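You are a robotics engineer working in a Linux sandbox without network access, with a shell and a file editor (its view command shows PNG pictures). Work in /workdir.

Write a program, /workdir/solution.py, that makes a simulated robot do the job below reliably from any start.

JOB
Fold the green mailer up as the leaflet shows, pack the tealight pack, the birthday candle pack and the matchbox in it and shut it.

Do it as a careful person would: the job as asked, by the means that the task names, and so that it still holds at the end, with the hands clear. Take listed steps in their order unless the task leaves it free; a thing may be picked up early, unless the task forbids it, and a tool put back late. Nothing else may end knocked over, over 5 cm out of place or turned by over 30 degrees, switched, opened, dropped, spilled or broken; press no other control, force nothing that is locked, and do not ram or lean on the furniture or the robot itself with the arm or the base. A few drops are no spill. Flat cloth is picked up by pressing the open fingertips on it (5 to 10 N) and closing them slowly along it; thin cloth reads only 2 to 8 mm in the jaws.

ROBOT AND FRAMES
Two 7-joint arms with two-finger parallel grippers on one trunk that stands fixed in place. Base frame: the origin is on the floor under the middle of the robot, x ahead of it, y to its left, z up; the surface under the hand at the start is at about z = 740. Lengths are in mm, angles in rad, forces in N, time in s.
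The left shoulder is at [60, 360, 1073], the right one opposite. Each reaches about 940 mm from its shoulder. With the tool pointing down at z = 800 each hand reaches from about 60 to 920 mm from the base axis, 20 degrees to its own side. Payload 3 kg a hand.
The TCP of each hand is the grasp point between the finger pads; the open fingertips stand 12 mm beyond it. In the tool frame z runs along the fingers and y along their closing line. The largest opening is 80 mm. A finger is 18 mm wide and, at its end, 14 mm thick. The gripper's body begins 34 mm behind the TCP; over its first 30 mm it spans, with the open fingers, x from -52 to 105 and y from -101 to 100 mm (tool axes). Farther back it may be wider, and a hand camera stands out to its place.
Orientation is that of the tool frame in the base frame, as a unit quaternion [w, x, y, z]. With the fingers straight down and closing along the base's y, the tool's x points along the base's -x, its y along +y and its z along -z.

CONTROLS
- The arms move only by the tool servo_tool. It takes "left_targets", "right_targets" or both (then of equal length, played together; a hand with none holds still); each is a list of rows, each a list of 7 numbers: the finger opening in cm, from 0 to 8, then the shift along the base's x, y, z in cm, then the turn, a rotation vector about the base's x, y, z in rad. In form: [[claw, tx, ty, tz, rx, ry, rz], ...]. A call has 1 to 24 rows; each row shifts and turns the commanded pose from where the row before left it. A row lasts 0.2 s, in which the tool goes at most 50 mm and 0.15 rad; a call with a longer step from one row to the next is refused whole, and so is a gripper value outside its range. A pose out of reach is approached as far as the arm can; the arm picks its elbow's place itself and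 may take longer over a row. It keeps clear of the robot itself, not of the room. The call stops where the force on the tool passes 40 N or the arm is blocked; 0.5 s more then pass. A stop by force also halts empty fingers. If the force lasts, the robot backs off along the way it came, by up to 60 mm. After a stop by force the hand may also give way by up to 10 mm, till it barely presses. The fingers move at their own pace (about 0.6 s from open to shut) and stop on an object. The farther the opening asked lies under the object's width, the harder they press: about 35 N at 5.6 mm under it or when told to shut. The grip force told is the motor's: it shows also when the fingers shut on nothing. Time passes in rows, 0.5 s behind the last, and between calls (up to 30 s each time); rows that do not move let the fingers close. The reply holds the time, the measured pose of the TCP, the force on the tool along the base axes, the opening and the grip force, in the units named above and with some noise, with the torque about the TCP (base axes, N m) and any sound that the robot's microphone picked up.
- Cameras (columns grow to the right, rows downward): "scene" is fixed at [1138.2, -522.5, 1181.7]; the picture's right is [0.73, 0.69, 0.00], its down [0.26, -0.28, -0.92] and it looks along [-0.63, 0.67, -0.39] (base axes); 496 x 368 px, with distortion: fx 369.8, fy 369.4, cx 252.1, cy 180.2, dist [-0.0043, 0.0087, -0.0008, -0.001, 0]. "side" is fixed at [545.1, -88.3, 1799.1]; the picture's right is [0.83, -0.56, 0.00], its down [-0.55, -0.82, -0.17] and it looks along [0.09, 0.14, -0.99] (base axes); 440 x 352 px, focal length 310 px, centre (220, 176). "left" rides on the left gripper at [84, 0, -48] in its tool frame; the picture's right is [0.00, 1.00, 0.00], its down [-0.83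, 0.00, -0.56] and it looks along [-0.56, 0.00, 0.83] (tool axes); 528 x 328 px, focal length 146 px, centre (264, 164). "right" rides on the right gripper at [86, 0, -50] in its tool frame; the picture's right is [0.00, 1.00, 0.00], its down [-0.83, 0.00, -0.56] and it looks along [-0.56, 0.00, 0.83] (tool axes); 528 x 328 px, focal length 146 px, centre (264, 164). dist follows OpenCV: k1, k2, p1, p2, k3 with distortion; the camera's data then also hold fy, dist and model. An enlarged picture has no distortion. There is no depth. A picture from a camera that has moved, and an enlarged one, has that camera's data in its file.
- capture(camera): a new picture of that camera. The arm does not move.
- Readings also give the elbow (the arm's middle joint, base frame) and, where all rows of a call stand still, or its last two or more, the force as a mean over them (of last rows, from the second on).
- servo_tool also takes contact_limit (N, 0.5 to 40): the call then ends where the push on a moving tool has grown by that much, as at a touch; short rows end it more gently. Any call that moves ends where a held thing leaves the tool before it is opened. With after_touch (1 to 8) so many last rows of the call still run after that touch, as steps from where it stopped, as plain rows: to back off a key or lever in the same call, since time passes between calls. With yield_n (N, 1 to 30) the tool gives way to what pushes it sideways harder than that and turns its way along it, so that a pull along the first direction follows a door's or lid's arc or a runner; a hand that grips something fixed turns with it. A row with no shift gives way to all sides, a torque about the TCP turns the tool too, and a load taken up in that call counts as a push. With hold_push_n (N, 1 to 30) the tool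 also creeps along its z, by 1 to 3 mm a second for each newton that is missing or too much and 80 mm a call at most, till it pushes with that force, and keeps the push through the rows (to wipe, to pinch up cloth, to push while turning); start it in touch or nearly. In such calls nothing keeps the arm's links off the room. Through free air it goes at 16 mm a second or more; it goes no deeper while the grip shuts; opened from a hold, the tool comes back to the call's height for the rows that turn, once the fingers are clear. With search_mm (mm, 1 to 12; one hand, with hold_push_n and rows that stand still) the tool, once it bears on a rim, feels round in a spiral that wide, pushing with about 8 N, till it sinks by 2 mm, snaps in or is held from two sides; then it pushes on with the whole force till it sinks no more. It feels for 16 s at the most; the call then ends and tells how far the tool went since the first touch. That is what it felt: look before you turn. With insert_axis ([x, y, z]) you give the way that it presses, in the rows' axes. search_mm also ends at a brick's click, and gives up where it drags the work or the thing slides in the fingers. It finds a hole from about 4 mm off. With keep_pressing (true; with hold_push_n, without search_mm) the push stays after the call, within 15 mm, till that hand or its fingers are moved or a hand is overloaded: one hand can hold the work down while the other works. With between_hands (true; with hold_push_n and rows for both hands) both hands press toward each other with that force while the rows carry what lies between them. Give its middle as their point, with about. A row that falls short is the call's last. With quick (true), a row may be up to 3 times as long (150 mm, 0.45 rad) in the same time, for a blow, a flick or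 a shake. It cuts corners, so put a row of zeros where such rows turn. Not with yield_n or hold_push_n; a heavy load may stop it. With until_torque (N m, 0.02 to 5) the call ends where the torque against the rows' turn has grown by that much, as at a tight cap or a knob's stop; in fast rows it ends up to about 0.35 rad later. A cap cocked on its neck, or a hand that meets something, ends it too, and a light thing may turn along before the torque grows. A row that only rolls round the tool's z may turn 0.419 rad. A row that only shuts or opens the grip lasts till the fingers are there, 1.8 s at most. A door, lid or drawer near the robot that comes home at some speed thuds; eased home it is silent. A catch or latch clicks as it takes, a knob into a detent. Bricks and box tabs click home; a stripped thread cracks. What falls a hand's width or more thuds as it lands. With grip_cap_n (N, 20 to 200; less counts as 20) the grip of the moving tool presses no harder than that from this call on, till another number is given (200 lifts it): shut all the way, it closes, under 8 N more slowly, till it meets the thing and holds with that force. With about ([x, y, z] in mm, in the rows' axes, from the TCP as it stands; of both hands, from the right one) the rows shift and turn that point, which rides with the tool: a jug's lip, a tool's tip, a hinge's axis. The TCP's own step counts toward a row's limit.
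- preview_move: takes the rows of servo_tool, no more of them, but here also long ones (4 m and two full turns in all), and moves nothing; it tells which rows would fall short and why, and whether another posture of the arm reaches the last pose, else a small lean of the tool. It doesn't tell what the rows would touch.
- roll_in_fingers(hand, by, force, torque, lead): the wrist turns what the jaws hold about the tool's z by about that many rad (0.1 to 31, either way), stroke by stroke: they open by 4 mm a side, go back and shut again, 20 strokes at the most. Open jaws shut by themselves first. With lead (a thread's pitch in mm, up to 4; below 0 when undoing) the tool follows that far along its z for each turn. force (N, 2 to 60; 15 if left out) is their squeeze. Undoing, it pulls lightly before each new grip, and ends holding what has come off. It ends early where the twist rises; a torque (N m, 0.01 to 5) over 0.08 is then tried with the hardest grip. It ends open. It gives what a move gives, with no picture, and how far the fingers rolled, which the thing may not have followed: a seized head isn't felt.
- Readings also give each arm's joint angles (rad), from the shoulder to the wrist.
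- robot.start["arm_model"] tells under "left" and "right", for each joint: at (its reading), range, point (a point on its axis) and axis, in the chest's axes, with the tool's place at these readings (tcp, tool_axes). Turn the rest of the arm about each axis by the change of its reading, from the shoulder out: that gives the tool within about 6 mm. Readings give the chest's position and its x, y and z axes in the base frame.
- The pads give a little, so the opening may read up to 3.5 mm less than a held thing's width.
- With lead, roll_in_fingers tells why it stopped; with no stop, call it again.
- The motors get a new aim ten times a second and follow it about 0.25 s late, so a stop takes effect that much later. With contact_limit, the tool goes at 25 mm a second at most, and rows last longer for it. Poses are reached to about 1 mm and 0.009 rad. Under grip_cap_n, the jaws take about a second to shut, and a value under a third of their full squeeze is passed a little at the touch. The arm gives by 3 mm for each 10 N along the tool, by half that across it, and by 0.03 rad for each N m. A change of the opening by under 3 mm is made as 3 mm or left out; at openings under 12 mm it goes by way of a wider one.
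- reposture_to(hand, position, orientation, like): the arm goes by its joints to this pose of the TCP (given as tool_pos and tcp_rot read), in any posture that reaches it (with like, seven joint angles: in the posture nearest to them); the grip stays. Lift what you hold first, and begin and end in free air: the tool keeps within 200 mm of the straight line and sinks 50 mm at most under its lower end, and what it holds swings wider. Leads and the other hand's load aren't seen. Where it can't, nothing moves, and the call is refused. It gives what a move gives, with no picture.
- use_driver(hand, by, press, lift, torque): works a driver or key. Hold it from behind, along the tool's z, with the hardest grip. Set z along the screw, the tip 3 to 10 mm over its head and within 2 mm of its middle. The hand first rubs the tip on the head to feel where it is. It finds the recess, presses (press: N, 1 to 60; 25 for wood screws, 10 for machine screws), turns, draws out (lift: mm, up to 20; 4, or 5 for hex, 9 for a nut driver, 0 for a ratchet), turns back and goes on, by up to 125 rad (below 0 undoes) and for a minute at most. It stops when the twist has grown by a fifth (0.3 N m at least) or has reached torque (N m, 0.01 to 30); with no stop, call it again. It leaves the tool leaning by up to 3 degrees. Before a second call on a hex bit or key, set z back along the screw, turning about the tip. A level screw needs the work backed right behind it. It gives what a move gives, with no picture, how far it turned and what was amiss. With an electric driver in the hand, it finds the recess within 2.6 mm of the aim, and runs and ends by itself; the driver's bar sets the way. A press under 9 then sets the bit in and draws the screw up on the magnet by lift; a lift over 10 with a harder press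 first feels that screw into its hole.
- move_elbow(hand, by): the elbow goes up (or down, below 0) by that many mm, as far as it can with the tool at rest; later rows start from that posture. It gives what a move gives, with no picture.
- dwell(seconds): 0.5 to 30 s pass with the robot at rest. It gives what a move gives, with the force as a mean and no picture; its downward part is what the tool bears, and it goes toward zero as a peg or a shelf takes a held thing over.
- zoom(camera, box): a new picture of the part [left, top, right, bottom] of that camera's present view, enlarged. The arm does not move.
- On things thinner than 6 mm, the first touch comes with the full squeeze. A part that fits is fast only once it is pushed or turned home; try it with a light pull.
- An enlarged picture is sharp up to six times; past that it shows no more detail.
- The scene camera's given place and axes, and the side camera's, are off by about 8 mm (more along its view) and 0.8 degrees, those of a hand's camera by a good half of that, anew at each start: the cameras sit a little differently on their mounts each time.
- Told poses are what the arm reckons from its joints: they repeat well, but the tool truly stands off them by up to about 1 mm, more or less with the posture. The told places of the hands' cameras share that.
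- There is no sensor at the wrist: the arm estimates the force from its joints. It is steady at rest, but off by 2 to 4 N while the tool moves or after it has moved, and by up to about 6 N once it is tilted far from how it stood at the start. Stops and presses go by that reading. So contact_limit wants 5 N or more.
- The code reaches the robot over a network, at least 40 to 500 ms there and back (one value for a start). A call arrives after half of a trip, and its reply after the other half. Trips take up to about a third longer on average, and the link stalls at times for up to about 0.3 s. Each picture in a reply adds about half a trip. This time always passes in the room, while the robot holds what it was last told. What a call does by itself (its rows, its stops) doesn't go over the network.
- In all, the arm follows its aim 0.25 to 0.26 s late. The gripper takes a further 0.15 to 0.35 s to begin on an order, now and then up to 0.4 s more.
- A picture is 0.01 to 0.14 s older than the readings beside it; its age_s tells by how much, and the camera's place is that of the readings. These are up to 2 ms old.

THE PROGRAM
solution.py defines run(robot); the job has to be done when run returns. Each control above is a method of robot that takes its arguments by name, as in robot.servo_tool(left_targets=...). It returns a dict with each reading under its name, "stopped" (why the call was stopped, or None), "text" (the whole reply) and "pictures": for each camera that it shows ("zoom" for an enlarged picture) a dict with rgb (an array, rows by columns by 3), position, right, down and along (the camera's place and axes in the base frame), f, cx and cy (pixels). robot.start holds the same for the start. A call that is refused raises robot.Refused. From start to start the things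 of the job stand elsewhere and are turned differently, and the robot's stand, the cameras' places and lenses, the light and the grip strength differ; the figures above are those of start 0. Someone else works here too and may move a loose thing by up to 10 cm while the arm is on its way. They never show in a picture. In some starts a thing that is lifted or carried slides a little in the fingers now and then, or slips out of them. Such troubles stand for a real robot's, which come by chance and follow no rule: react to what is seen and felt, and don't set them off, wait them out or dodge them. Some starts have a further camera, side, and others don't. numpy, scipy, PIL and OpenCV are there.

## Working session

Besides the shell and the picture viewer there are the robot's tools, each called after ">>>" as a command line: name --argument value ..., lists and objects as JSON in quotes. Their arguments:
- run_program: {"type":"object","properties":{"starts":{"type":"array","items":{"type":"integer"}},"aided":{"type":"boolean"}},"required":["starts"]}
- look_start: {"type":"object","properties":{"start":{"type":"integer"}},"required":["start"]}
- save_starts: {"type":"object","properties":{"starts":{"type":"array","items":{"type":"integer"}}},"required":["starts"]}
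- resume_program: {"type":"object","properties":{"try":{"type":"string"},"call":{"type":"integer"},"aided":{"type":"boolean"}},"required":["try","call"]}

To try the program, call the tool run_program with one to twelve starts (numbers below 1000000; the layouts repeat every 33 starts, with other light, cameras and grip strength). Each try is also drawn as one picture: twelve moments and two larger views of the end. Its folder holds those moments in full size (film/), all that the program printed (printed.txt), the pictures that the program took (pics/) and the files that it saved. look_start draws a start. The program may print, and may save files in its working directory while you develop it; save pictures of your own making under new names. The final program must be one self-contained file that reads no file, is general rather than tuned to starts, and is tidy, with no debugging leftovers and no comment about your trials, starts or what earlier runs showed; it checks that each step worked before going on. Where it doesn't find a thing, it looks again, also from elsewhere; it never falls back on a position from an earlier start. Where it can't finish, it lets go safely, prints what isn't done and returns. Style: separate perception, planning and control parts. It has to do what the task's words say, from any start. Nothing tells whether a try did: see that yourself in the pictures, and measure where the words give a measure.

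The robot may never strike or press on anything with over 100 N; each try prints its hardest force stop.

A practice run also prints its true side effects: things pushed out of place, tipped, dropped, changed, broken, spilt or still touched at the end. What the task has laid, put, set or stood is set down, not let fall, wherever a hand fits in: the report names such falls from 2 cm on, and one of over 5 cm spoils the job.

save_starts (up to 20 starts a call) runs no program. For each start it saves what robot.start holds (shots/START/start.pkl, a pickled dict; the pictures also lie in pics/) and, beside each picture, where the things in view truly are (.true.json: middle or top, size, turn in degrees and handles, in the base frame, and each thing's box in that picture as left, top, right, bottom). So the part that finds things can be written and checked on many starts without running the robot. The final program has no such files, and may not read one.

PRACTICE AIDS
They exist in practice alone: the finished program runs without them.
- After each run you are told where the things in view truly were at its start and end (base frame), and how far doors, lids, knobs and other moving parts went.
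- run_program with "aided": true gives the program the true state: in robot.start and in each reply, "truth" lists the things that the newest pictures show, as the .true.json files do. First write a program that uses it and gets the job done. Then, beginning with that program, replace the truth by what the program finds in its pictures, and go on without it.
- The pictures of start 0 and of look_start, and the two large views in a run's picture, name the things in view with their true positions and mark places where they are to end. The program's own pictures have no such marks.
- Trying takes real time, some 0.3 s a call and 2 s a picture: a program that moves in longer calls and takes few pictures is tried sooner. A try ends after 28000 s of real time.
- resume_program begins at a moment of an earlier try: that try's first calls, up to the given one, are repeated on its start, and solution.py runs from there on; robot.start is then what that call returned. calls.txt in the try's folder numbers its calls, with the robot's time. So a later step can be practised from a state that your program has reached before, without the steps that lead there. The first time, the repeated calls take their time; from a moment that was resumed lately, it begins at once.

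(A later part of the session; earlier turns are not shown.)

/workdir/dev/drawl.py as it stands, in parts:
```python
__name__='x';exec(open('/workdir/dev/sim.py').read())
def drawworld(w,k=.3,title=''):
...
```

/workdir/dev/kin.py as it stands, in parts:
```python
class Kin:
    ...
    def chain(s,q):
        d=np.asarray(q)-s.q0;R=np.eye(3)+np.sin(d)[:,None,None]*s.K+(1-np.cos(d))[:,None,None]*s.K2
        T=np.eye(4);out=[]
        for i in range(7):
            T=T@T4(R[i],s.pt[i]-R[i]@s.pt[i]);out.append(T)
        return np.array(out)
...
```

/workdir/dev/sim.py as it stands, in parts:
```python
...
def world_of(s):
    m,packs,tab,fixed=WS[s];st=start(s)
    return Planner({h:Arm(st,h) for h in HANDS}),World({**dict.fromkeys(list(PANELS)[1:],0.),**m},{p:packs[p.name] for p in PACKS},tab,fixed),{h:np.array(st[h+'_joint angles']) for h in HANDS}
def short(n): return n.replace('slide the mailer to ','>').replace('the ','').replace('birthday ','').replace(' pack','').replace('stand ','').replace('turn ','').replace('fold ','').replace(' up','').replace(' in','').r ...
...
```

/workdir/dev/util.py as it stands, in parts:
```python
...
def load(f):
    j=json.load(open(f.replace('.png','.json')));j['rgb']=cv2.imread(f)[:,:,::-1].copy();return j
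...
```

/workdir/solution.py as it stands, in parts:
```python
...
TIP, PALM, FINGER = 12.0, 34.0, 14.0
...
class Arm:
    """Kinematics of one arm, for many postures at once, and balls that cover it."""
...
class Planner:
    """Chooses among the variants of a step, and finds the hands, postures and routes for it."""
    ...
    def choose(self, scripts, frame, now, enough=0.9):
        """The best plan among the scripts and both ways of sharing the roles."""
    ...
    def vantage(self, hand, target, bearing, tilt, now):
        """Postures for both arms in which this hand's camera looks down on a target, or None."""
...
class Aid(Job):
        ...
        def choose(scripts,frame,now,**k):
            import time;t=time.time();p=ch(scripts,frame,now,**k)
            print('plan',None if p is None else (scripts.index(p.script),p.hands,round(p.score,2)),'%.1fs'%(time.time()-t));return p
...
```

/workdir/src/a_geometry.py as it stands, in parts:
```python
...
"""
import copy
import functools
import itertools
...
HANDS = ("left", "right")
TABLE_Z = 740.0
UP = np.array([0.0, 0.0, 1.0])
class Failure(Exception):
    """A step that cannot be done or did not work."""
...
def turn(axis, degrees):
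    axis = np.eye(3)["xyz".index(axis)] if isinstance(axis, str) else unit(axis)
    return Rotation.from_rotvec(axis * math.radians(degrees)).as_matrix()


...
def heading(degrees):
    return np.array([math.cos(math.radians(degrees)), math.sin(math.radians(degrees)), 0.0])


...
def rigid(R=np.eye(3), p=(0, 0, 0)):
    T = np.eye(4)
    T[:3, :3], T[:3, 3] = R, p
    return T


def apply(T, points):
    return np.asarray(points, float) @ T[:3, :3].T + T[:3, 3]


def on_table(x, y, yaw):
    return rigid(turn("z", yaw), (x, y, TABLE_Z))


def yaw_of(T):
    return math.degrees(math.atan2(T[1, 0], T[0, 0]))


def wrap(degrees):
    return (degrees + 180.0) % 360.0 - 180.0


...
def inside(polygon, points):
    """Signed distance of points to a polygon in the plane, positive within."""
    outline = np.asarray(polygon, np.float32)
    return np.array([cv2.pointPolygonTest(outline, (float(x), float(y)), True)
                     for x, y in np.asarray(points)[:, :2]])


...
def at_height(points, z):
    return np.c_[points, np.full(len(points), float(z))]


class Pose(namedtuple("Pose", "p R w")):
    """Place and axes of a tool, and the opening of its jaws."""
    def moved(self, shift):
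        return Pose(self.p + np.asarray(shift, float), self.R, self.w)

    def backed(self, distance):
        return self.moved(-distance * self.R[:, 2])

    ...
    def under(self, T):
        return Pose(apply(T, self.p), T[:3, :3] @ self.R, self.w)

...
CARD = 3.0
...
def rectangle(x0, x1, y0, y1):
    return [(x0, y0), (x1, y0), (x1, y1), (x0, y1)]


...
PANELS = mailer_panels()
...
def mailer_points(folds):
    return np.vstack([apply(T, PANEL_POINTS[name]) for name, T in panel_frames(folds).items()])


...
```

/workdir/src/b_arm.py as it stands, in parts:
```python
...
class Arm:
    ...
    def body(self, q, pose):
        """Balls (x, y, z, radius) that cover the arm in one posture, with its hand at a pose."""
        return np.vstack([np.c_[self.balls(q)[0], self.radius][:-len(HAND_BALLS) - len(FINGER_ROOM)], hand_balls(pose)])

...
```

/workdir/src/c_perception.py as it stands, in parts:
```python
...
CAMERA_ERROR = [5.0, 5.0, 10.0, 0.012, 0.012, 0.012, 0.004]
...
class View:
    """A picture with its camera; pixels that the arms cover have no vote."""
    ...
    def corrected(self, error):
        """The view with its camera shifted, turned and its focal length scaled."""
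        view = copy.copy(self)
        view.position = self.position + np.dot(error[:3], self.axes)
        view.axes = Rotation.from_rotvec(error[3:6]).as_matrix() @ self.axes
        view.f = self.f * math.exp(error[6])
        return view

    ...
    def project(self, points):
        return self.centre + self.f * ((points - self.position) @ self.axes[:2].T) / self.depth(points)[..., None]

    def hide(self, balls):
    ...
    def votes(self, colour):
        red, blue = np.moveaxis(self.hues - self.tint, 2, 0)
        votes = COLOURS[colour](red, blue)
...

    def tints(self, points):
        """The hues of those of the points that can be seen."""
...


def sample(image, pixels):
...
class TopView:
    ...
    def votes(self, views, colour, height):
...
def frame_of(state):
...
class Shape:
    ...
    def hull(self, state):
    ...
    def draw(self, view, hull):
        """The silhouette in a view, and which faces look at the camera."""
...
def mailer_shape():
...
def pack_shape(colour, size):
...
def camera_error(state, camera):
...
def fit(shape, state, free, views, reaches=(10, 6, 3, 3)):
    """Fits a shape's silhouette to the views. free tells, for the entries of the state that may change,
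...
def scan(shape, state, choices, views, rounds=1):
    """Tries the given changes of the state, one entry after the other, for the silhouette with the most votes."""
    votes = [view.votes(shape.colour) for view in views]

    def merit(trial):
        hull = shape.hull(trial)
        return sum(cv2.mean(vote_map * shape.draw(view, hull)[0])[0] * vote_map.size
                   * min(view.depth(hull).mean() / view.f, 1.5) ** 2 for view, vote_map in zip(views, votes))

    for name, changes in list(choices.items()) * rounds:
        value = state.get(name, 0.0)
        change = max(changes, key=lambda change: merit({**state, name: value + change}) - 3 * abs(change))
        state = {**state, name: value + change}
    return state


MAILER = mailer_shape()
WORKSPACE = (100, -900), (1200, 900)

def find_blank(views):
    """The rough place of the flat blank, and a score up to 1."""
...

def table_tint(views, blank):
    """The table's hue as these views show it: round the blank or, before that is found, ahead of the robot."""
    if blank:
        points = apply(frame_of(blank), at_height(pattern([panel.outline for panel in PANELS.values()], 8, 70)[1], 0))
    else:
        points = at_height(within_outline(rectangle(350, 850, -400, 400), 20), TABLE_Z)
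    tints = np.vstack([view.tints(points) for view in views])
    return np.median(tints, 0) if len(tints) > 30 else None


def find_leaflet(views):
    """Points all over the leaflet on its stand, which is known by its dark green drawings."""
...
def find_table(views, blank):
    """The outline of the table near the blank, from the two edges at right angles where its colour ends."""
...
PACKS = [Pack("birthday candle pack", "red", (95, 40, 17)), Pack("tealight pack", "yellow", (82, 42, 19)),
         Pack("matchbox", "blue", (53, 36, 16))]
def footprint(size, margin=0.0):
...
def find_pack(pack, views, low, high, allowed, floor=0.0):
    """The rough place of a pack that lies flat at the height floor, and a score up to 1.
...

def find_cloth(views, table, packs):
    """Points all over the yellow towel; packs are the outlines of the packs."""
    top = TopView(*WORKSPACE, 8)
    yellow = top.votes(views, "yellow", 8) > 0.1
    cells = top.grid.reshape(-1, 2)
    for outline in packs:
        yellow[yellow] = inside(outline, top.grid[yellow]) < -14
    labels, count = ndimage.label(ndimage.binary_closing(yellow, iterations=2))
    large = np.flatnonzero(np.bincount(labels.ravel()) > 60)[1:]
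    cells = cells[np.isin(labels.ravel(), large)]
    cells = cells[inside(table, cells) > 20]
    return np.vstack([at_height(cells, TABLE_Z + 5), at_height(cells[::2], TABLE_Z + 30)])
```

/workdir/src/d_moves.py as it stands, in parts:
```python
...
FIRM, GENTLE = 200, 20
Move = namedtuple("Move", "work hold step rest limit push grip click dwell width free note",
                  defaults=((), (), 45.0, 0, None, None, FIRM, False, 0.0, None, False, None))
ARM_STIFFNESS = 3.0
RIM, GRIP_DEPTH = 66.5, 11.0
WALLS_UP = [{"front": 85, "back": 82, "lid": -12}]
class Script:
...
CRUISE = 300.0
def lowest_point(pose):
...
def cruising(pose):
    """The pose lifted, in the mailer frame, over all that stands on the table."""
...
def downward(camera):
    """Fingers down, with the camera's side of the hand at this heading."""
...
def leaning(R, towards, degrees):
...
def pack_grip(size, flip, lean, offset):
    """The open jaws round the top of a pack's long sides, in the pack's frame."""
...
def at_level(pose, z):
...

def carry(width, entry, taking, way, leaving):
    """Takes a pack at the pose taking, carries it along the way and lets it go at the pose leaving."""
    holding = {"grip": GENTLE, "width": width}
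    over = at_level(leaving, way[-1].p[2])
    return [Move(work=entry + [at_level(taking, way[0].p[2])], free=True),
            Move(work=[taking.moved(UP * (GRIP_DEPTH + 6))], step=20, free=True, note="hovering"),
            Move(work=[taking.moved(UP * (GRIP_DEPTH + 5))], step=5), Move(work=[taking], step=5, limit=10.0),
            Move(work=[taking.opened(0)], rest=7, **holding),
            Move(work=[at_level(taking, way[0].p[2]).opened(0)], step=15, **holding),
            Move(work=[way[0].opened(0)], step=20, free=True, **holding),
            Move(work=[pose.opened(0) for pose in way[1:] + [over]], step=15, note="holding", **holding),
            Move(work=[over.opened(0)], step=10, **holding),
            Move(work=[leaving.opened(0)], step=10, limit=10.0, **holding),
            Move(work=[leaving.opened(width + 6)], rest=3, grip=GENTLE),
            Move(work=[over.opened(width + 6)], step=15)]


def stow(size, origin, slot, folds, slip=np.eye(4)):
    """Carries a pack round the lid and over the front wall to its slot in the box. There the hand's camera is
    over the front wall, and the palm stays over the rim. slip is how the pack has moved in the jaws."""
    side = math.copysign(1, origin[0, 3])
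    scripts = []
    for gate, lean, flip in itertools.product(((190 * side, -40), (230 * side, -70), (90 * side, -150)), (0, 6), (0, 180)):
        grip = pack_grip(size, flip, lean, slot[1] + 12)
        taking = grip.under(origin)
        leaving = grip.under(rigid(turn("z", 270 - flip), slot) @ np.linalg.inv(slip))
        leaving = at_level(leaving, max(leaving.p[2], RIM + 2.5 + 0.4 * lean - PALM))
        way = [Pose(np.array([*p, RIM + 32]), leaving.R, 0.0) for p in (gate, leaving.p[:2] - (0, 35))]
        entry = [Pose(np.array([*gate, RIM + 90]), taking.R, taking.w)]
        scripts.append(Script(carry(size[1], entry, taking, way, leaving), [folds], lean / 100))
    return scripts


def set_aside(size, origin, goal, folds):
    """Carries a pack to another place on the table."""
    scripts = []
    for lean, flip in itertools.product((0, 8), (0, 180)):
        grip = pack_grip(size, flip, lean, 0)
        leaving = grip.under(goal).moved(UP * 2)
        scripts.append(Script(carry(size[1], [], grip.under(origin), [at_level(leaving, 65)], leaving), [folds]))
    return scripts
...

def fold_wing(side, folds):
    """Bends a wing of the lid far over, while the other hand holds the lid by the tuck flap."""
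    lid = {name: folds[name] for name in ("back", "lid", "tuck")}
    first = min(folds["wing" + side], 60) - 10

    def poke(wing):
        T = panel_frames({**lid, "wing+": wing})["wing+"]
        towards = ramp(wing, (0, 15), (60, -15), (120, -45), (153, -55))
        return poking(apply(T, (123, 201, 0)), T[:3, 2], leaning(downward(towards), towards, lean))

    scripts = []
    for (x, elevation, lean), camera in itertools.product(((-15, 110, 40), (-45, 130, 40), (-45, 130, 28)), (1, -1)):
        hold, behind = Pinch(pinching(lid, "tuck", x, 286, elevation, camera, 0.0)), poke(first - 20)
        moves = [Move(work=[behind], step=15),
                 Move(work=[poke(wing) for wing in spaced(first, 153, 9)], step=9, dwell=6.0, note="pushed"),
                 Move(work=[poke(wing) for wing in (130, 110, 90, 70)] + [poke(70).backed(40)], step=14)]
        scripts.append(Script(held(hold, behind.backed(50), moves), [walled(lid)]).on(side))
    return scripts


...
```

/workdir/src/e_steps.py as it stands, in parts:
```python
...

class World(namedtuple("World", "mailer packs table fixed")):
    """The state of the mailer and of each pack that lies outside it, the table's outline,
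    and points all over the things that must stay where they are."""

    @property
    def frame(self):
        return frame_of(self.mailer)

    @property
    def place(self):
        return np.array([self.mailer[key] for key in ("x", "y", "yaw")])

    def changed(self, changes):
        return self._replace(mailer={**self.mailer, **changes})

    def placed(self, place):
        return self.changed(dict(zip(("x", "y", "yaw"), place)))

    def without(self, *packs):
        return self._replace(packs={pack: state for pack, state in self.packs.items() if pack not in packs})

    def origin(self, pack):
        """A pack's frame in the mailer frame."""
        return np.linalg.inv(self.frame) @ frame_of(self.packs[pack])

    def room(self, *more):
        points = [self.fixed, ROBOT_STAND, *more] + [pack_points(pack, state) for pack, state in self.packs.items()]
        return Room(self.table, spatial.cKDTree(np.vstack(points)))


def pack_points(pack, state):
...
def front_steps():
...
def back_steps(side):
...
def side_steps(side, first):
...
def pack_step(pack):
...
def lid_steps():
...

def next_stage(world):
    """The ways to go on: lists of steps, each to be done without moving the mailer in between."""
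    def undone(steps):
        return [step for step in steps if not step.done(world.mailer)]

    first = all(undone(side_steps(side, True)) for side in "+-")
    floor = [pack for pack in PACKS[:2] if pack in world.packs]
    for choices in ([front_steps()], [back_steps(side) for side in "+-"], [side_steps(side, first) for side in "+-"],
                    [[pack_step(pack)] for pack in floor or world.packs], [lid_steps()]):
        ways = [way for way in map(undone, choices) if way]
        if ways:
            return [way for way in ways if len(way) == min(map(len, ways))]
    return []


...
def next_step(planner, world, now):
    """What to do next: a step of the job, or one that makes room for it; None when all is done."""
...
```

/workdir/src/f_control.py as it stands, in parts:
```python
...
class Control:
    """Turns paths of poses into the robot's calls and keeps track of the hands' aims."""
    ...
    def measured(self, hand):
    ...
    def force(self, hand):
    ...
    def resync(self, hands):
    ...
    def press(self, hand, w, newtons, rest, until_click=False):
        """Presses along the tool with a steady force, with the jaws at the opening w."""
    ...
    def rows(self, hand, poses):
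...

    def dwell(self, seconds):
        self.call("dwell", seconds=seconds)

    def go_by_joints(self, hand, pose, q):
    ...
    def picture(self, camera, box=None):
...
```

```bash
cd /workdir && python3 - <<'E'
p='src/d_moves.py';s=open(p).read()
s=s.replace('''Move = namedtuple("Move", "work hold step rest limit push grip click dwell width free note",
                  defaults=((), (), 45.0, 0, None, None, FIRM, False, 0.0, None, False, None))''','''Move = namedtuple("Move", "work hold step rest limit push grip click dwell width free cue note",
                  defaults=((), (), 45.0, 0, None, None, FIRM, False, 0.0, None, False, None, None))''')
a=s.index("def carry(");b=s.index("def fold_wing")
s=s[:a]+'''def carry(width, entry, taking, way, leaving):
    """Takes a pack at the pose taking, carries it along the way and lets it go at the pose leaving."""
    holding = {"grip": GENTLE, "width": width}
    over = at_level(leaving, way[-1].p[2])
    return [Move(work=entry + [taking.moved(UP * 80)], free=True),
            Move(work=[taking.moved(UP * (GRIP_DEPTH + 6))], step=20, free=True, cue="aim"),
            Move(work=[taking.moved(UP * (GRIP_DEPTH + 5))], step=5), Move(work=[taking], step=5, limit=10.0),
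            Move(work=[taking.opened(0)], rest=7, **holding),
            Move(work=[at_level(taking, CARRY_HEIGHT).opened(0)], step=15, cue="lifted", **holding),
            Move(work=[at_level(way[0], CARRY_HEIGHT).opened(0)], step=20, free=True, **holding),
            Move(work=[pose.opened(0) for pose in way + [over]], step=15, cue="check load", **holding),
            Move(work=[over.opened(0)], step=10, **holding),
            Move(work=[leaving.opened(0)], step=10, limit=10.0, **holding),
            Move(work=[leaving.opened(width + 6)], rest=3, grip=GENTLE),
            Move(work=[over.opened(width + 6)], step=15)]


def stow(size, origin, slot, folds):
    """Carries a pack round the lid and over the front wall to its slot in the box. There the hand's camera is
    over the front wall, and the palm stays over the rim."""
    side = math.copysign(1, origin[0, 3])
    scripts = []
    for gate, lean, flip in itertools.product(((190 * side, -40), (230 * side, -70), (110 * side, -160)), (0, 6), (0, 180)):
        grip = pack_grip(size, flip, lean, slot[1] + 12)
        taking = grip.under(origin)
        leaving = grip.under(rigid(turn("z", 270 - flip), slot))
        leaving = at_level(leaving, max(leaving.p[2], RIM + 2.5 + 0.4 * lean - PALM))
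        way = [Pose(np.array([*p, RIM + 32]), leaving.R, 0.0) for p in (gate, leaving.p[:2] - (0, 35))]
        entry = [Pose(np.array([*gate, RIM + 90]), taking.R, taking.w)]
        scripts.append(Script(carry(size[1], entry, taking, way, leaving), [folds], lean / 100))
    return scripts


def set_aside(size, origin, goal, folds):
    """Carries a pack to another place on the table."""
    scripts = []
    for lean, flip in itertools.product((0, 8), (0, 180)):
        grip = pack_grip(size, flip, lean, 0)
        leaving = grip.under(goal).moved(UP * 2)
        scripts.append(Script(carry(size[1], [], grip.under(origin), [at_level(leaving, CARRY_HEIGHT)], leaving), [folds]))
    return scripts


def drag(size, origin, shift, headings, folds):
    """Presses the shut fingertips on a pack and draws it over the table; the wrist leans to one of the headings."""
    scripts = []
    for lean, towards, roll in itertools.product((20, 35, 48), headings, (0, 180)):
        R = leaning(downward(towards + roll), towards, lean)
        touching = placed(origin[:3, 3] + UP * size[2], R, 0.0, (-9 if roll else 9, 0, TIP))
        pressing = touching.moved(-UP * 7 / ARM_STIFFNESS)
        moves = [Move(work=[touching.moved(heading(towards) * 90 + UP * 130), touching.moved(UP * 40)], free=True),
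                 Move(work=[touching.moved(UP * 7)], step=15, cue="aim"),
                 Move(work=[touching.moved(UP * 6)], step=15), Move(work=[pressing], step=2, rest=2, cue="lifted"),
                 Move(work=[pressing.moved(shift)], step=8, rest=2, free=True),
                 Move(work=[touching.moved(shift + UP * 30)], step=10),
                 Move(work=[cruising(touching.moved(shift + heading(towards) * 40))], free=True)]
        scripts.append(Script(moves, [folds]))
    return scripts


'''+s[b:]
s=s.replace("RIM, GRIP_DEPTH = 66.5, 11.0","RIM, GRIP_DEPTH, CARRY_HEIGHT = 66.5, 11.0, 52.0")
open(p,'w').write(s)

p='src/c_perception.py';s=open(p).read()
s=s.replace('''    """Tries the given changes of the state, one entry after the other, for the silhouette with the most votes."""
    votes''','''    """Tries the given changes of the state, one entry after the other, for the silhouette with the most votes.
    Returns these votes, as an area, and the state."""
    votes''')
s=s.replace('''        state = {**state, name: value + change}
    return state
''','''        state = {**state, name: value + change}
    return merit(state), state
''')
s=s.replace('''def table_tint(''','''def calibrate(views, blank):
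    """Fits the flat blank's place and the errors of all cameras together."""
    free = {"x": 20, "y": 20, "yaw": 5}
    free.update({(view.camera, k): size * (1 if view.camera in HANDS else 2)
                 for view in views for k, size in enumerate(CAMERA_ERROR)})
    return fit(MAILER, blank, free, views, (25, 20, 12, 8, 5, 3, 3))


def either_way(reach, step):
    return np.arange(-reach, reach + 1, step)


def read_mailer(views, before, expected, wide=False):
    """The mailer's place and folds after a step that should have changed it from before to expected."""
    changed = [name for name in FOLDS if abs(expected[name] - before[name]) > 3]
    place = {"x": either_way(15, 5), "y": either_way(15, 5), "yaw": either_way(6, 2)}
    if wide:
        place = {"x": either_way(120, 6), "y": either_way(120, 6), "yaw": either_way(45, 3)}
    guesses = []
    for guess, other, doubt in ((expected, before, 0), (before, expected, 150)):
        angles = {name: np.arange(min(other[name] - guess[name], 0) // 6 - 3, max(other[name] - guess[name], 0) // 6 + 4) * 6
                  for name in changed}
        angles.update({name: either_way(30, 6) for name in FOLDS if wide and name not in changed})
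        merit, state = scan(MAILER, guess, {**place, **angles}, views, 3 if wide else 2)
        guesses.append((merit - doubt, state))
    free = {"x": 8, "y": 8, "yaw": 3, **{name: 8 if name in changed or name in LOOSE_FOLDS else 3 for name in FOLDS}}
    return fit(MAILER, max(guesses, key=lambda guess: guess[0])[1], free, views)


def table_tint(''')
s=s.replace('''MAILER = mailer_shape()''','''MAILER = mailer_shape()
FOLDS, LOOSE_FOLDS = list(PANELS)[1:], ("lid", "tuck", "wing+", "wing-")''')
s=s.replace('''def find_cloth(''','''def fit_pack(pack, views, state, free=None):
    return fit(pack_shape(pack.colour, pack.size), state, free or {"x": 8, "y": 8, "yaw": 10}, views, (8, 5, 3, 3))


def find_cloth(''')
open(p,'w').write(s)
p='src/e_steps.py';s=open(p).read()
s=s.replace('''class World(namedtuple("World", "mailer packs table fixed")):
    """The state of the mailer and of each pack that lies outside it, the table's outline,
    and points all over the things that must stay where they are."""
''','''class World(namedtuple("World", "mailer packs packed table fixed")):
    """The state of the mailer, of each pack outside it, and in its own frame of each pack within it;
    the table's outline, and points all over the things that must stay where they are."""
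''')
open(p,'w').write(s)
p='dev/sim.py';s=open(p).read()
s=s.replace("for p in PACKS},tab,fixed)","for p in PACKS},{},tab,fixed)")
open(p,'w').write(s)
E
cat >> src/f_control.py <<'E'
class Eyes:
    """Takes pictures, and keeps what is known of each camera: its error and the table's hue in it."""

    def __init__(self, control, arms):
        self.control, self.arms = control, arms
        self.first = {camera: View(camera, picture) for camera, picture in control.readings["pictures"].items()}
        self.first_poses = {hand: control.measured(hand) for hand in HANDS}
        self.errors, self.tints = {}, {}

    def bodies(self):
        joints = self.control.joints()
        return np.vstack([self.arms[hand].body(joints[hand], self.control.measured(hand)) for hand in HANDS])

    def adjusted(self, view):
        view = view.corrected(camera_error(self.errors, view.camera))
        view.tint = self.tints.get(view.camera, view.tint)
        return view

    def take(self, camera, box=None):
        view = View(camera, self.control.picture(camera, box))
        view.hide(self.bodies())
        return self.adjusted(view)

    def framing(self, camera, points):
        """The part of a camera's present view that shows the points, or None where it shows too few of them."""
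        view = copy.copy(self.first[camera])
        if camera in HANDS:
            then, now = self.first_poses[camera], self.control.measured(camera)
            R = now.R @ then.R.T
            view.position, view.axes = now.p + R @ (view.position - then.p), view.axes @ R.T
        view.hide(self.bodies())
        pixels = view.project(points)
        shown = pixels[sample(view.free, pixels[None])[0] > 0.5]
        if len(shown) < 0.2 * len(points):
            return None
        part = np.clip((np.ptp(shown, axis=0) / view.size).max() * 1.1, 1 / 6, 1)
        size = np.round(view.size * part)
        corner = np.clip(np.round((shown.min(0) + shown.max(0) - size) / 2), 0, view.size - size)
        return [*corner, *(corner + size)]

    def look(self, points, margin, cameras=None):
        """Enlarged views of some points and a margin round them."""
        points = np.vstack([points[::1 + len(points) // 60] + d for d in np.vstack([np.eye(3), -np.eye(3)[:2]]) * margin])
        boxes = {camera: self.framing(camera, points) for camera in cameras or self.first}
        return [self.take(camera, box) for camera, box in boxes.items() if box]

    def look_round(self, cameras=None):
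        return [self.take(camera) for camera in cameras or self.first]

    def learn_tints(self, views, blank):
        for camera in self.first:
            tint = table_tint([view for view in views if view.camera == camera], blank)
            if tint is not None:
                self.tints[camera] = tint
        for view in views:
            view.tint = self.tints.get(view.camera, view.tint)


E
cat > src/g_job.py <<'E'
# ------------------------------------------------------------------ the job

SURE_BLANK, SURE_PACK, SURE_FIT = 0.45, 0.3, 0.6
BEARINGS = ((0, 15), (-100, 0), (100, 0))
SEARCH_SPOTS = ((650, 0), (600, -350), (600, 350), (450, -550), (450, 550))
ATTEMPTS, MOST_STEPS = 4, 70


class Misplaced(Failure):
    """A thing is not where the hand expects it, and has not been touched."""


class Job:
    def __init__(self, robot):
        self.arms = {hand: Arm(robot.start, hand) for hand in HANDS}
        self.control = Control(robot)
        self.planner = Planner(self.arms)
        self.eyes = Eyes(self.control, self.arms)
        self.world = None

    def run(self):
        self.survey()
        attempts = collections.Counter()
        for _ in range(MOST_STEPS):
            step = next_step(self.planner, self.world, self.control.joints())
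            if step is None:
                return
            attempts[step.name] += 1
            if attempts[step.name] > ATTEMPTS * (2 if "x" in step.result else 1):
                raise Failure("could not " + step.name)
            self.perform(step)
        raise Failure("the job takes too many steps")

    # -- looking

    def travel(self, route):
        for hand, q in route:
            self.control.go_by_joints(hand, self.arms[hand].pose(q), q)

    def vantages(self, targets, bearings=BEARINGS):
        """Brings a hand's camera over the targets, in turn from several sides; yields that hand each time."""
        for target, (bearing, tilt), hand in itertools.product(targets, bearings, HANDS):
            route = self.planner.vantage(hand, target, bearing, tilt, self.control.joints())
            if route is not None:
                self.travel(route)
                yield hand

    def rough_blank(self):
        views = []
        for _ in itertools.chain([None], self.vantages(SEARCH_SPOTS, BEARINGS[:1])):
            views += self.eyes.look_round()
            self.eyes.learn_tints(views, None)
            score, blank = find_blank(views)
            if score > SURE_BLANK:
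                return {**dict.fromkeys(FOLDS, 0.0), **blank}, views
        raise Failure("the mailer is not to be seen")

    def survey(self):
        """Finds all things, and calibrates the cameras on the flat blank."""
        blank, wide = self.rough_blank()
        card = apply(frame_of(blank), mailer_points(blank))
        close = self.eyes.look(card, 30)
        for hand in self.vantages([apply(frame_of(blank), (0, 70, 0))]):
            wide += self.eyes.look_round([hand])
            close += self.eyes.look(card, 30, [hand])
        self.travel(self.planner.route(self.control.joints(), {hand: self.planner.parks[hand][0] for hand in HANDS}) or [])
        fixed_cameras = [camera for camera in self.eyes.first if camera not in HANDS]
        wide += self.eyes.look_round(fixed_cameras)
        close += self.eyes.look(card, 30, fixed_cameras)
        self.eyes.learn_tints(wide + close, blank)
        found = calibrate(close, blank)
        if found.agreement < SURE_FIT:
            raise Failure("the pictures of the mailer do not agree")
        self.eyes.errors = found.state
        blank, wide = {name: found.state[name] for name in blank}, [self.eyes.adjusted(view) for view in wide]
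        self.world = World(blank, {}, {}, find_table(wide, blank), np.zeros((0, 3)))
        for pack in PACKS:
            self.locate_pack(pack, wide)
        outlines = [apply(frame_of(state), at_height(footprint(pack.size), 0))[:, :2] for pack, state in self.world.packs.items()]
        self.world = self.world._replace(fixed=np.vstack([find_leaflet(wide), find_cloth(wide, self.world.table, outlines)]))

    def locate_mailer(self, changes):
        """Reads the mailer's state, which should have undergone these changes; looks from elsewhere till it is sure."""
        before, expected = self.world.mailer, self.world.changed(changes).mailer
        card = np.vstack([apply(frame_of(state), mailer_points(state)) for state in (before, expected)])
        views = self.eyes.look(card, 30)
        best = read_mailer(views, before, expected)
        if not is_sure(best):
            for hand in itertools.islice(self.vantages([frame_of(expected)[:3, 3]]), 4):
                views += self.eyes.look(card, 110, [hand, "scene"])
                best = read_mailer(views, before, expected, wide=True)
                if is_sure(best):
                    break
        if best.agreement < 0.7 * SURE_FIT:
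            raise Failure("the mailer's state is not to be made out")
        self.world = self.world.changed(best.state)

    def locate_pack(self, pack, views=None):
        """Finds a pack on the table or in the box; looks from elsewhere till it is seen."""
        last = [frame_of(state)[:3, 3] for state in (self.world.packs.get(pack), self.world.mailer) if state]
        views = views or self.eyes.look_round()
        for hand in itertools.chain([None], self.vantages(last + list(SEARCH_SPOTS), BEARINGS[:2])):
            views = views + (self.eyes.look_round([hand]) if hand else [])
            score, state = max((find_pack(pack, views, *area) for area in self.world.pack_areas(pack)), key=lambda found: found[0])
            if score > SURE_PACK:
                views = self.eyes.look(pack_points(pack, state), 25) + views
                self.world = self.world.with_pack(pack, fit_pack(pack, views, state).state)
                return
        raise Failure(f"the {pack.name} is not to be seen")

    # -- acting

    def perform(self, step):
        """Does a step and looks at what came of it."""
        world = self.world
        plan = self.planner.choose(step.scripts(world), world.frame, world.without(step.pack).room(), self.control.joints())
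        if plan is None:
            raise Failure("the arms cannot " + step.name)
        self.travel(plan.route)
        player, changes = Player(self.control, self.eyes, world, step, plan), step.result
        try:
            player.play()
        except Failure as failure:
            print(f"Trying to {step.name}: {failure}.")
            player.withdraw(failure)
            changes = {} if isinstance(failure, Misplaced) else changes
        self.locate_mailer(changes)
        if step.pack:
            self.locate_pack(step.pack)


def is_sure(found):
    return found.agreement > SURE_FIT and max(found.spread["x"], found.spread["y"]) < 1.5


class Player:
    """Plays a plan, with a look wherever a move's cue asks for one."""

    def __init__(self, control, eyes, world, step, plan):
        self.control, self.eyes, self.world, self.step, self.plan = control, eyes, world, step, plan
        self.hand = plan.hands["work"]
        self.correction = np.eye(4)
        self.trail, self.load, self.taken_at = [], None, 0

    def follow(self, paths, **options):
        frame = self.correction @ self.world.frame
        paths = {self.plan.hands[role]: [pose.under(frame) for pose in path] for role, path in paths.items() if path}
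        self.trail.append({hand: [self.control.aim[hand]] + path[:-1] for hand, path in paths.items()})
        return self.control.follow(paths, **options)

    def play(self):
        script = self.plan.script
        self.control.grip = FIRM
        self.follow({role: path[:1] for role, path in script.paths.items()}, rest=2)
        self.trail = []
        cues = {"aim": self.aim, "lifted": self.lifted, "check load": self.check_load}
        for move in script.moves:
            self.play_move(move)
            if move.cue:
                cues[move.cue]()
            elif move is script.moves[0] and not self.step.pack:
                self.check_mailer()
        self.follow({role: path[-1:] for role, path in script.paths.items()})

    def play_move(self, move):
        control = self.control
        control.grip = move.grip
        if move.push:
            control.press(self.hand, move.work[0].w, move.push, move.rest, move.click)
        elif self.follow({"work": move.work, "hold": move.hold}, step=move.step, rest=move.rest, carrying=bool(move.width),
                         **({"contact_limit": move.limit} if move.limit else {})):
            goal = move.work[-1].under(self.correction @ self.world.frame)
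            if np.linalg.norm(goal.p - control.measured(self.hand).p) > 5:
                raise Failure("the hand met something")
        if move.width and not self.holds(move.width):
            raise Failure("the jaws do not hold what they should")
        if move.dwell:
            control.dwell(move.dwell)

    def holds(self, width):
        return -4.5 < self.control.measured(self.hand).w - width < 3.0

    def check_mailer(self):
        """Makes sure that nobody has moved the mailer while the hands were on their way."""
        state = self.world.mailer
        views = self.eyes.look(apply(self.world.frame, mailer_points(state)), 60)
        _, seen = scan(MAILER, state, {"x": either_way(100, 10), "y": either_way(100, 10), "yaw": either_way(30, 5)}, views)
        if math.hypot(seen["x"] - state["x"], seen["y"] - state["y"]) > 15 or abs(seen["yaw"] - state["yaw"]) > 7:
            raise Misplaced("the mailer has moved")

    def aim(self):
        """Corrects the next moves by where the pack is seen from close by."""
        pack, state = self.step.pack, self.world.packs[self.step.pack]
        views = self.eyes.look(pack_points(pack, state), 30)
        centre = frame_of(state)[:2, 3]
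        score, seen = find_pack(pack, views, centre - 90, centre + 90, lambda cells: np.linalg.norm(cells - centre, axis=1) < 14)
        found = fit_pack(pack, views, {**seen, "yaw": state["yaw"] + wrap(2 * (seen["yaw"] - state["yaw"])) / 2})
        if score < SURE_PACK or found.agreement < 0.7 * SURE_FIT or abs(found.state["yaw"] - state["yaw"]) > 12:
            raise Misplaced(f"the {pack.name} has moved")
        self.correction = frame_of(found.state) @ np.linalg.inv(frame_of(state))

    def lifted(self):
        """Notes where the pack is in the jaws."""
        taking = self.trail[-1][self.hand][0]
        self.load = np.linalg.inv(rigid(taking.R, taking.p)) @ self.correction @ frame_of(self.world.packs[self.step.pack])
        self.correction, self.taken_at = np.eye(4), len(self.trail) - 1

    def check_load(self):
        """Corrects the next moves by how far the pack has slid in the jaws."""
        self.check_mailer()
        pack, pose = self.step.pack, self.control.measured(self.hand)
        T = rigid(pose.R, pose.p) @ self.load
        state = {"x": T[0, 3], "y": T[1, 3], "z": T[2, 3] - TABLE_Z, "yaw": yaw_of(T)}
        views = self.eyes.look(pack_points(pack, state), 20)
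        found = fit_pack(pack, views, state, {"x": 6, "y": 6, "z": 3, "pitch": 6})
        if found.agreement > 0.7 * SURE_FIT:
            along = heading(state["yaw"])
            self.correction = rigid(p=along * (along @ (T[:3, 3] - frame_of(found.state)[:3, 3])))

    def retrace(self, trail, **options):
        for paths in trail[::-1]:
            self.control.follow({hand: path[::-1] for hand, path in paths.items()}, step=20, **options)

    def withdraw(self, failure):
        """Takes the hands away after a failure; a pack that is still held goes back to where it lay."""
        try:
            if self.load is not None and self.holds(self.step.pack.size[1]):
                self.retrace(self.trail[self.taken_at:], carrying=True)
            elif isinstance(failure, Misplaced):
                self.retrace(self.trail)
        except Failure as another:
            print(f"On the way back: {another}.")
        self.control.let_go()


def unfinished(world):
    if world is None:
        return ["fold the mailer", "pack it", "shut it"]
    steps = (front_steps() + back_steps("+")[1:] + side_steps("+", True) + side_steps("-", True)
             + [pack_step(pack) for pack in PACKS if pack not in world.packed] + lid_steps())
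    return [step.name for step in steps if not step.done(world.mailer)]


def run(robot):
    job = Job(robot)
    try:
        job.run()
    except Failure as failure:
        job.control.let_go()
        print(f"Stopped: {failure}. Still to do: {', '.join(unfinished(job.world))}.")
    else:
        print("The mailer is folded, packed and shut.")
E
python3 - <<'E'
p='/workdir/src/f_control.py';s=open(p).read()
s=s.replace('''    def dwell(self, seconds):''','''    def let_go(self):
        """Opens the jaws, draws each low hand back along its fingers and lifts it to cruising height."""
        self.resync(HANDS)
        for hand in HANDS:
            pose = self.measured(hand)
            if lowest_point(pose) > TABLE_Z + CRUISE - 20:
                continue
            opened = pose.moved(UP * 2).opened(min(max(pose.w + 8, 30), 80))
            back = opened.backed(45).moved(UP * 10)
            high = back.moved(UP * max(0.0, TABLE_Z + CRUISE - lowest_point(back)))
            for goal, options in ((opened, {"rest": 4}), (back, {"step": 12}), (high, {"step": 25})):
                try:
                    self.follow({hand: [goal]}, **options)
                except Failure as failure:
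                    print(f"While letting go: {failure}.")

    def dwell(self, seconds):''')
open(p,'w').write(s)
p='/workdir/src/a_geometry.py';s=open(p).read()
s=s.replace("import copy\n","import collections\nimport copy\n")
open(p,'w').write(s)
p='/workdir/src/e_steps.py';s=open(p).read()
s=s.replace('''    def origin(self, pack):''','''    def with_pack(self, pack, state):
        """The world with a pack seen in this state, on the table or in the box."""
        T = np.linalg.inv(self.frame) @ frame_of(state)
        packed = {other: there for other, there in self.packed.items() if other != pack}
        if state["z"] > 0:
            there = {"x": T[0, 3], "y": T[1, 3], "z": T[2, 3], "yaw": yaw_of(T)}
            return self.without(pack)._replace(packed={**packed, pack: there})
        return self._replace(packs={**self.packs, pack: state}, packed=packed)

    def pack_areas(self, pack):
        """Where a pack may lie: the corners of an area, a test for its points, and the height there."""
        def within(cells):
            return inside(apply(self.frame, at_height(rectangle(-80, 80, -57, 57), 0))[:, :2], cells)

        areas = [(*WORKSPACE, lambda cells: (inside(self.table, cells) > 0) & (within(cells) < -25), 0.0)]
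        if not any(next_ways(self, side_steps(side, True)) for side in "+-"):
            floors = {CARD} | {there["z"] + other.size[2] for other, there in self.packed.items() if other != pack}
            areas += [(self.place[:2] - 160, self.place[:2] + 160, lambda cells: within(cells) > 12, z) for z in floors]
        return areas

    def origin(self, pack):''')
s=s.replace('''def next_stage(world):
    """The ways to go on: lists of steps, each to be done without moving the mailer in between."""
    def undone(steps):
        return [step for step in steps if not step.done(world.mailer)]

    first = all(undone(side_steps(side, True)) for side in "+-")''','''def undone(world, steps):
    return [step for step in steps if not step.done(world.mailer)]


def next_stage(world):
    """The ways to go on: lists of steps, each to be done without moving the mailer in between."""
    first = all(undone(world, side_steps(side, True)) for side in "+-")''')
s=s.replace("ways = [way for way in map(undone, choices) if way]","ways = list(filter(None, (undone(world, steps) for steps in choices)))")
s=s.replace("next_ways(self,","undone(self,")
open(p,'w').write(s)
E
cat > dev/aid.py <<'E'
# ---- dev only
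import pickle,time
np.set_printoptions(precision=1,suppress=True,linewidth=200)
TN={'back wall':'back','front wall':'front','left back ear':'back_ear-','right back ear':'back_ear+','left front ear':'front_ear-','right front ear':'front_ear+','left outer wall':'outer-','right outer wall':'outer+','left wall top':'top-','right wall top':'top+','left inner wall':'inner-','right inner wall':'inner+','lid':'lid','left lid wing':'wing-','right lid wing':'wing+','tuck flap':'tuck'}
PIV={'back':(0,59),'front':(0,-59),'outer+':(88.3,0),'outer-':(-88.3,0)}
class D: T={};seen={};calls=0;log=[];job=None;peek=();resume=None
def ab(n): return n.replace('front_ear','fe').replace('back_ear','be').replace('outer','o').replace('inner','i').replace('top','t').replace('wing','w').replace('front','F').replace('back','B')
def short(n): return n.replace('slide the mailer to ','>').replace('the ','').replace('birthday ','').replace(' pack','').replace('stand ','').replace('turn ','').replace('fold ','').replace(' up','').replace(' in','').replace(' wall','').replace('_ear','E').replace(' side','')
def _take(r):
    for t in r.get('truth',[]) or []: n=t['name'].replace('green mailer ','');D.T[n]=t;D.seen[n]=D.calls
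_call=Control.call
def call(s,name,**a):
    r=_call(s,name,**a);D.calls+=1;_take(r)
    if r.get('stopped') and 'as much as' not in r['stopped'] and 'left the tool' not in r['stopped']: print('  STOP #%d'%D.calls,r['stopped'][:100])
    if r.get('heard') and 'click' not in str(r['heard']): print('  heard #%d'%D.calls,str(r['heard'])[:80])
    return r
Control.call=call
def true_state(since):
    T={k:t for k,t in D.T.items() if D.seen[k]>=since}
    if 'green mailer' not in T: return {}
    m=T['green mailer'];A=[(0,0)];B=[m['centre'][:2]]
    for k,t in T.items():
        if TN.get(k) in PIV: A.append(PIV[TN[k]]);B.append(t['pivot'][:2])
    A,B=np.array(A,float),np.array(B,float)
    v=optimize.least_squares(lambda v:np.r_[(apply(on_table(*v),at_height(A,0))[:,:2]-B).ravel(),v[2]-m['yaw']],[*m['centre'][:2],m['yaw']]).x
    return dict(zip(('x','y','yaw'),v),**{TN[k]:t['now'] for k,t in T.items() if k in TN})
def slim(v):
    return dict(camera=v.camera,rgb=v.rgb.astype(np.uint8),position=v.position,axes=v.axes,f=v.f,centre=v.centre,tint=v.tint,free=v.free.astype(np.uint8))
def dump(kind,**k): pickle.dump(k,open('%s_%04d.pkl'%(kind,D.calls),'wb'))
_rm=read_mailer
def read_mailer(views,before,expected,wide=False):
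    f=_rm(views,before,expected,wide);D.last=f;D.wide=wide
    dump('rm',views=[slim(v) for v in views],before=before,expected=expected,truth=true_state(D.since),wide=wide);return f
_lm=Job.locate_mailer
def locate_mailer(s,changes):
    D.since=D.calls+1;b=s.world.mailer;_lm(s,changes);m=s.world.mailer;t=true_state(D.since);f=D.last
    o='ok%.2f%s'%(f.agreement,'W' if D.wide else '')
    if t: o+=' e%.0f,%.0f,%.0f'%(m['x']-t['x'],m['y']-t['y'],wrap(m['yaw']-t['yaw']))
    if 'x' in changes: o+=' at %d,%d,%d'%tuple(s.world.place)
    for n in FOLDS:
        if n in changes and abs(changes[n]-b[n])>8 or abs(m[n]-t.get(n,m[n]))>6 or abs(m[n]-b[n])>8: o+=' %s=%.0f'%(ab(n),m[n])+('/%.0f'%t[n] if n in t and abs(t[n]-m[n])>2 else '')
    D.line+=' '+o
Job.locate_mailer=locate_mailer
_lp=Job.locate_pack
def locate_pack(s,pack,views=None):
    _lp(s,pack,views);w=s.world;t=D.T.get(pack.name)
    if pack in w.packed: D.line+=' IN %(x).0f,%(y).0f,%(z).0f,%(yaw).0f'%w.packed[pack]+(' true %s'%apply(np.linalg.inv(w.frame),t['centre']) if t else '')
    elif t: p=w.packs[pack];D.line+=' p%.0f,%.0f,%.0f'%(p['x']-t['centre'][0],p['y']-t['centre'][1],wrap(2*(p['yaw']-t['yaw']))/2)
Job.locate_pack=locate_pack
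_pf=Job.perform
def perform(s,step):
    D.line='#%d %s'%(D.calls,short(step.name));dump('w',world=tuple(s.world._replace(packs={p.name:v for p,v in s.world.packs.items()},packed={p.name:v for p,v in s.world.packed.items()})),errors=s.eyes.errors,tints=s.eyes.tints,now=s.control.joints())
    try: _pf(s,step)
    finally: print(D.line)
    if D.stop and D.stop in step.name: raise SystemExit
Job.perform=perform
D.stop=None
_sv=Job.survey
def survey(s):
    D.line='survey';D.job=s
    if D.resume:
        d=pickle.loads(D.resume);P={p.name:p for p in PACKS};w=World(*d['world'])
        s.world=w._replace(packs={P[k]:v for k,v in w.packs.items()},packed={P[k]:v for k,v in w.packed.items()});s.eyes.errors=d['errors'];s.eyes.tints=d['tints'];return
    _sv(s);t=true_state(0);m=s.world.mailer
    print(D.line,*(['e%.1f,%.1f,%.1f'%(m['x']-t['x'],m['y']-t['y'],wrap(m['yaw']-t['yaw']))] if t else []),list(s.eyes.first))
Job.survey=survey
_ei=Eyes.__init__
def ei(s,control,arms):
    if D.resume:
        P={}
        for c in('scene','side','left','right'):
            try: P[c]=control.picture(c)
            except Failure: pass
        control.readings={**control.readings,'pictures':P}
    _ei(s,control,arms)
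Eyes.__init__=ei
_pi=Player.__init__
def pi(s,control,eyes,world,step,plan):
    _pi(s,control,eyes,world,step,plan);D.line+=' %s%.1f'%(s.hand[0],plan.score)
Player.__init__=pi
_pm=Player.play_move
def pm(s,move):
    _pm(s,move)
    if move.note and any(k in s.step.name for k in D.peek):
        since=D.calls+1;s.eyes.look(apply(s.world.frame,at_height(rectangle(-150,150,-120,150),50)),30,[c for c in s.eyes.first if c not in HANDS]);t=true_state(since);inv=np.linalg.inv(s.world.frame)
        print('  #%d'%D.calls,move.note,*['%s=%.0f'%(ab(n),t[n]) for n in FOLDS if abs(t.get(n,0))>.5 and not 87<t[n]<94],t and apply(inv,(t['x'],t['y'],740))[:2],t and '%.0f'%wrap(t['yaw']-s.world.mailer['yaw']),*['%s%s'%(h[0],inv[:3,:3]@s.control.force(h)) for h in HANDS],'w',*[s.control.readings[h+'_width'] for h in HANDS])
Player.play_move=pm
for _n in('aim','check_load'):
    def _w(s,_f=getattr(Player,_n),_n=_n):
        _f(s);p=frame_of(s.world.packs[s.step.pack])[:3,3];D.line+=' %s%s'%(_n[0],(apply(s.correction,p)-p)[:2].round())
    setattr(Player,_n,_w)
_run=run
def run(robot):
    _take(robot.start)
    try: _run(robot)
    except SystemExit: pass
E
cat > mk.sh <<'E'
#!/bin/bash
# mk.sh [resume.pkl|-] [python line]: dev build
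cd /workdir; cat src/[a-g]_*.py dev/aid.py > solution.py
if [ -n "$1" ] && [ "$1" != - ]; then python3 -c "
import base64,zlib,sys
print('import base64,zlib;D.resume=zlib.decompress(base64.b64decode(%r));D.calls=%d'%(base64.b64encode(zlib.compress(open('$1','rb').read())),int('$1'[-8:-4])))" >> solution.py; fi
echo "$2" >> solution.py; python3 -m pyflakes solution.py 2>/dev/null | head; python3 -c "import ast;ast.parse(open('solution.py').read())"
E
./mk.sh; python3 -c "
import solution"; grep -n "arm_model" -r runs/076_start8/printed.txt | head -2; ls runs | tail -3
```

```text
077_start12
077_start2
077_start6
```

>>> run_program --starts '[8]' --aided true

```text
start 8: the program ran to its end; ended at 228 s after 136 calls; force stops 0; side effects: none; picture: runs/078_start8/film.png
truly, at the start (base frame, mm): green mailer middle [536.0, 137.0, 741.0], turned -71.0 degrees; tealight pack middle [744.0, -168.0, 749.0], turned 167.0 degrees; green mailer inside top [540.0, 139.0, 743.0], turned -71.0 degrees; birthday candle pack middle [743.0, -15.0, 748.0], turned 124.0 degrees; matchbox middle [812.0, 34.0, 748.0], turned 137.0 degrees; green mailer left back ear middle [586.0, 272.0, 741.0], turned to 0.0 degrees (shut 90.0, open 0.0); green mailer left wall top middle [486.0, 286.0, 741.0], turned to 0.0 degrees (shut 90.0, open 0.0); green mailer left outer wall middle [498.0, 252.0, 741.0], turned to -0.0 degrees (shut 90.0, open 0.0); green mailer left inner wall middle [475.0, 319.0, 741.0], turned to 0.0 degrees (shut 90.0, open 0.0); green mailer left lid wing middle [676.0, 292.0, 741.0], turned to 0.0 degrees (shut 90.0, open 0.0); green mailer back wall middle [623.0, 167.0, 741.0], turned to -0.0 degrees (shut 90.0, open 0.0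); green mailer right inner wall middle [598.0, -45.0, 741.0], turned to 0.0 degrees (shut 90.0, open 0.0); green mailer left front ear middle [415.0, 214.0, 741.0], turned to -0.0 degrees (shut 90.0, open 0.0); green mailer right wall top middle [587.0, -11.0, 741.0], turned to 0.0 degrees (shut 90.0, open 0.0); green mailer lid middle [708.0, 196.0, 741.0], turned to -0.0 degrees (shut 90.0, open 0.0); green mailer right outer wall middle [575.0, 23.0, 741.0], turned to -0.0 degrees (shut 90.0, open 0.0)
truly, at the end (base frame, mm): green mailer middle [555.0, 131.0, 741.0], turned -69.0 degrees; tealight pack middle [744.0, -168.0, 749.0], turned 167.0 degrees; green mailer inside top [559.0, 133.0, 743.0], turned -69.0 degrees; birthday candle pack middle [743.0, -15.0, 748.0], turned 124.0 degrees; matchbox middle [812.0, 34.0, 748.0], turned 137.0 degrees; green mailer tuck flap middle [671.0, 177.0, 938.0], turned to -1.3 degrees (shut 90.0, open 0.0); green mailer left lid wing middle [592.0, 246.0, 866.0], turned to 46.9 degrees (shut 90.0, open 0.0); green mailer right lid wing middle [678.0, 71.0, 859.0], turned to 0.0 degrees (shut 90.0, open 0.0); green mailer lid middle [641.0, 165.0, 859.0], turned to -11.3 degrees (shut 90.0, open 0.0); green mailer right front ear middle [534.0, 4.0, 772.0], turned to -7.3 degrees (shut 90.0, open 0.0); green mailer front wall middle [497.0, 109.0, 774.0], turned to 85.1 degrees (shut 90.0, open 0.0); green mailer right back ear middle [656.0, 51.0, 772.0], turned to -1.2 degrees (shut 90.0, open 0.0); green mailer back wall middle [615.0, 155.0, 774.0], turned to 79.4 degrees (shut 90.0, open 0.0); green mailer left front ear middle [454.0, 211.0, 772.0], turned to -7.3 degrees (shut 90.0, open 0.0); green mailer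 right outer wall middle [599.0, 19.0, 742.0], turned to 0.1 degrees (shut 90.0, open 0.0); green mailer right wall top middle [612.0, -15.0, 742.0], turned to 0.2 degrees (shut 90.0, open 0.0)
truly, parts that move: green mailer left back ear turns from 90 (shut) to 0 (open) degrees: 0 at the start, -11 to 0.1 on the way, -1.4 at the end; green mailer left wall top turns from 90 (shut) to 0 (open) degrees: 0 at the start, 0 to 0 on the way, -0 at the end; green mailer left outer wall turns from 90 (shut) to 0 (open) degrees: -0 at the start, -0 to 2.6 on the way, 0.6 at the end; green mailer left inner wall turns from 90 (shut) to 0 (open) degrees: 0 at the start, 0 to 0 on the way, 0 at the end; green mailer left lid wing turns from 90 (shut) to 0 (open) degrees: 0 at the start, 0 to 123.4 on the way, 46.9 at the end; green mailer back wall turns from 90 (shut) to 0 (open) degrees: -0 at the start, -0 to 106.6 on the way, 79.4 at the end; green mailer right inner wall turns from 90 (shut) to 0 (open) degrees: 0 at the start, 0 to 0 on the way, 0 at the end; green mailer left front ear turns from 90 (shut) to 0 (open) degrees: -0 at the start, -20.1 to -0 on the way, -7.3 at the end
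survey p1,0,-0 p-0,1,-0 p-0,0,0 e0.8,0.3,-0.3 ['scene', 'right', 'left', 'side']
#50 front r1.0 ok0.85 e-0,-0,-0 F=182/86 fe+=0/-7 fe-=-0/-7
#84 a wing l0.6 ok0.72 e1,1,-0 F=182/85 fe+=-0/-7 w-=61
#110 back l0.7 ok0.89 e-0,-0,-0 F=181/85 B=78 lid=-10 fe+=-0/-7 fe-=0/-7 w-=46
Stopped: found no way to turn the back_ear+ in. Still to do: turn the back_ear+ in, turn the front_ear+ in, raise the side+, roll the side+ in, turn the back_ear- in, turn the front_ear- in, raise the side-, roll the side- in, pack the birthday candle pack, pack the tealight pack, pack the matchbox, fold the wing+, fold the wing-, fold the tuck flap, shut the lid.
```

```bash
cd /workdir && ls runs/078_start8 | head -20 && cat >> dev/off.py <<'E'
def fat(d):
    v=View(d['camera'],dict(rgb=d['rgb'],position=d['position'],right=d['axes'][0],down=d['axes'][1],along=d['axes'][2],f=d['f'],cx=d['centre'][0]+.5,cy=d['centre'][1]+.5));v.tint=d['tint'];v.free=np.float32(d['free']);return v
def rm(path):
    d=pickle.load(open(path,'rb'));d['views']=[fat(v) for v in d['views']];return d
def sheet(views,state,shape=None,name='/tmp/m.png',w=420,votes=True):
    shape=shape or MAILER;rows=[]
    for v in views:
        a=np.ascontiguousarray(v.rgb[...,::-1].astype(np.uint8));m=shape.draw(v,shape.hull(state))[0];c=cv2.findContours(m,cv2.RETR_LIST,cv2.CHAIN_APPROX_NONE)[0]
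        b=cv2.cvtColor(np.uint8(127+127*v.votes(shape.colour)),cv2.COLOR_GRAY2BGR);cv2.drawContours(b,c,-1,(0,0,255),1)
        rows.append(np.vstack([cv2.resize(x,(w,int(w*.7))) for x in((a,b) if votes else (a,))]))
    cv2.imwrite(name,np.hstack(rows))
E
cat > /tmp/t.py <<'E'
exec(open('/workdir/dev/off.py').read())
d=rm(sorted(glob.glob('/workdir/runs/078_start8/**/rm_*.pkl',recursive=True))[0])
sheet(d['views'],{**d['expected'],**d['truth']})
E
python3 /tmp/t.py
```

```text
calls.txt
film
film.png
pics
printed.txt
rm_0084.pkl
rm_0110.pkl
rm_0136.pkl
solution.py
w_0050.pkl
w_0084.pkl
w_0110.pkl
```

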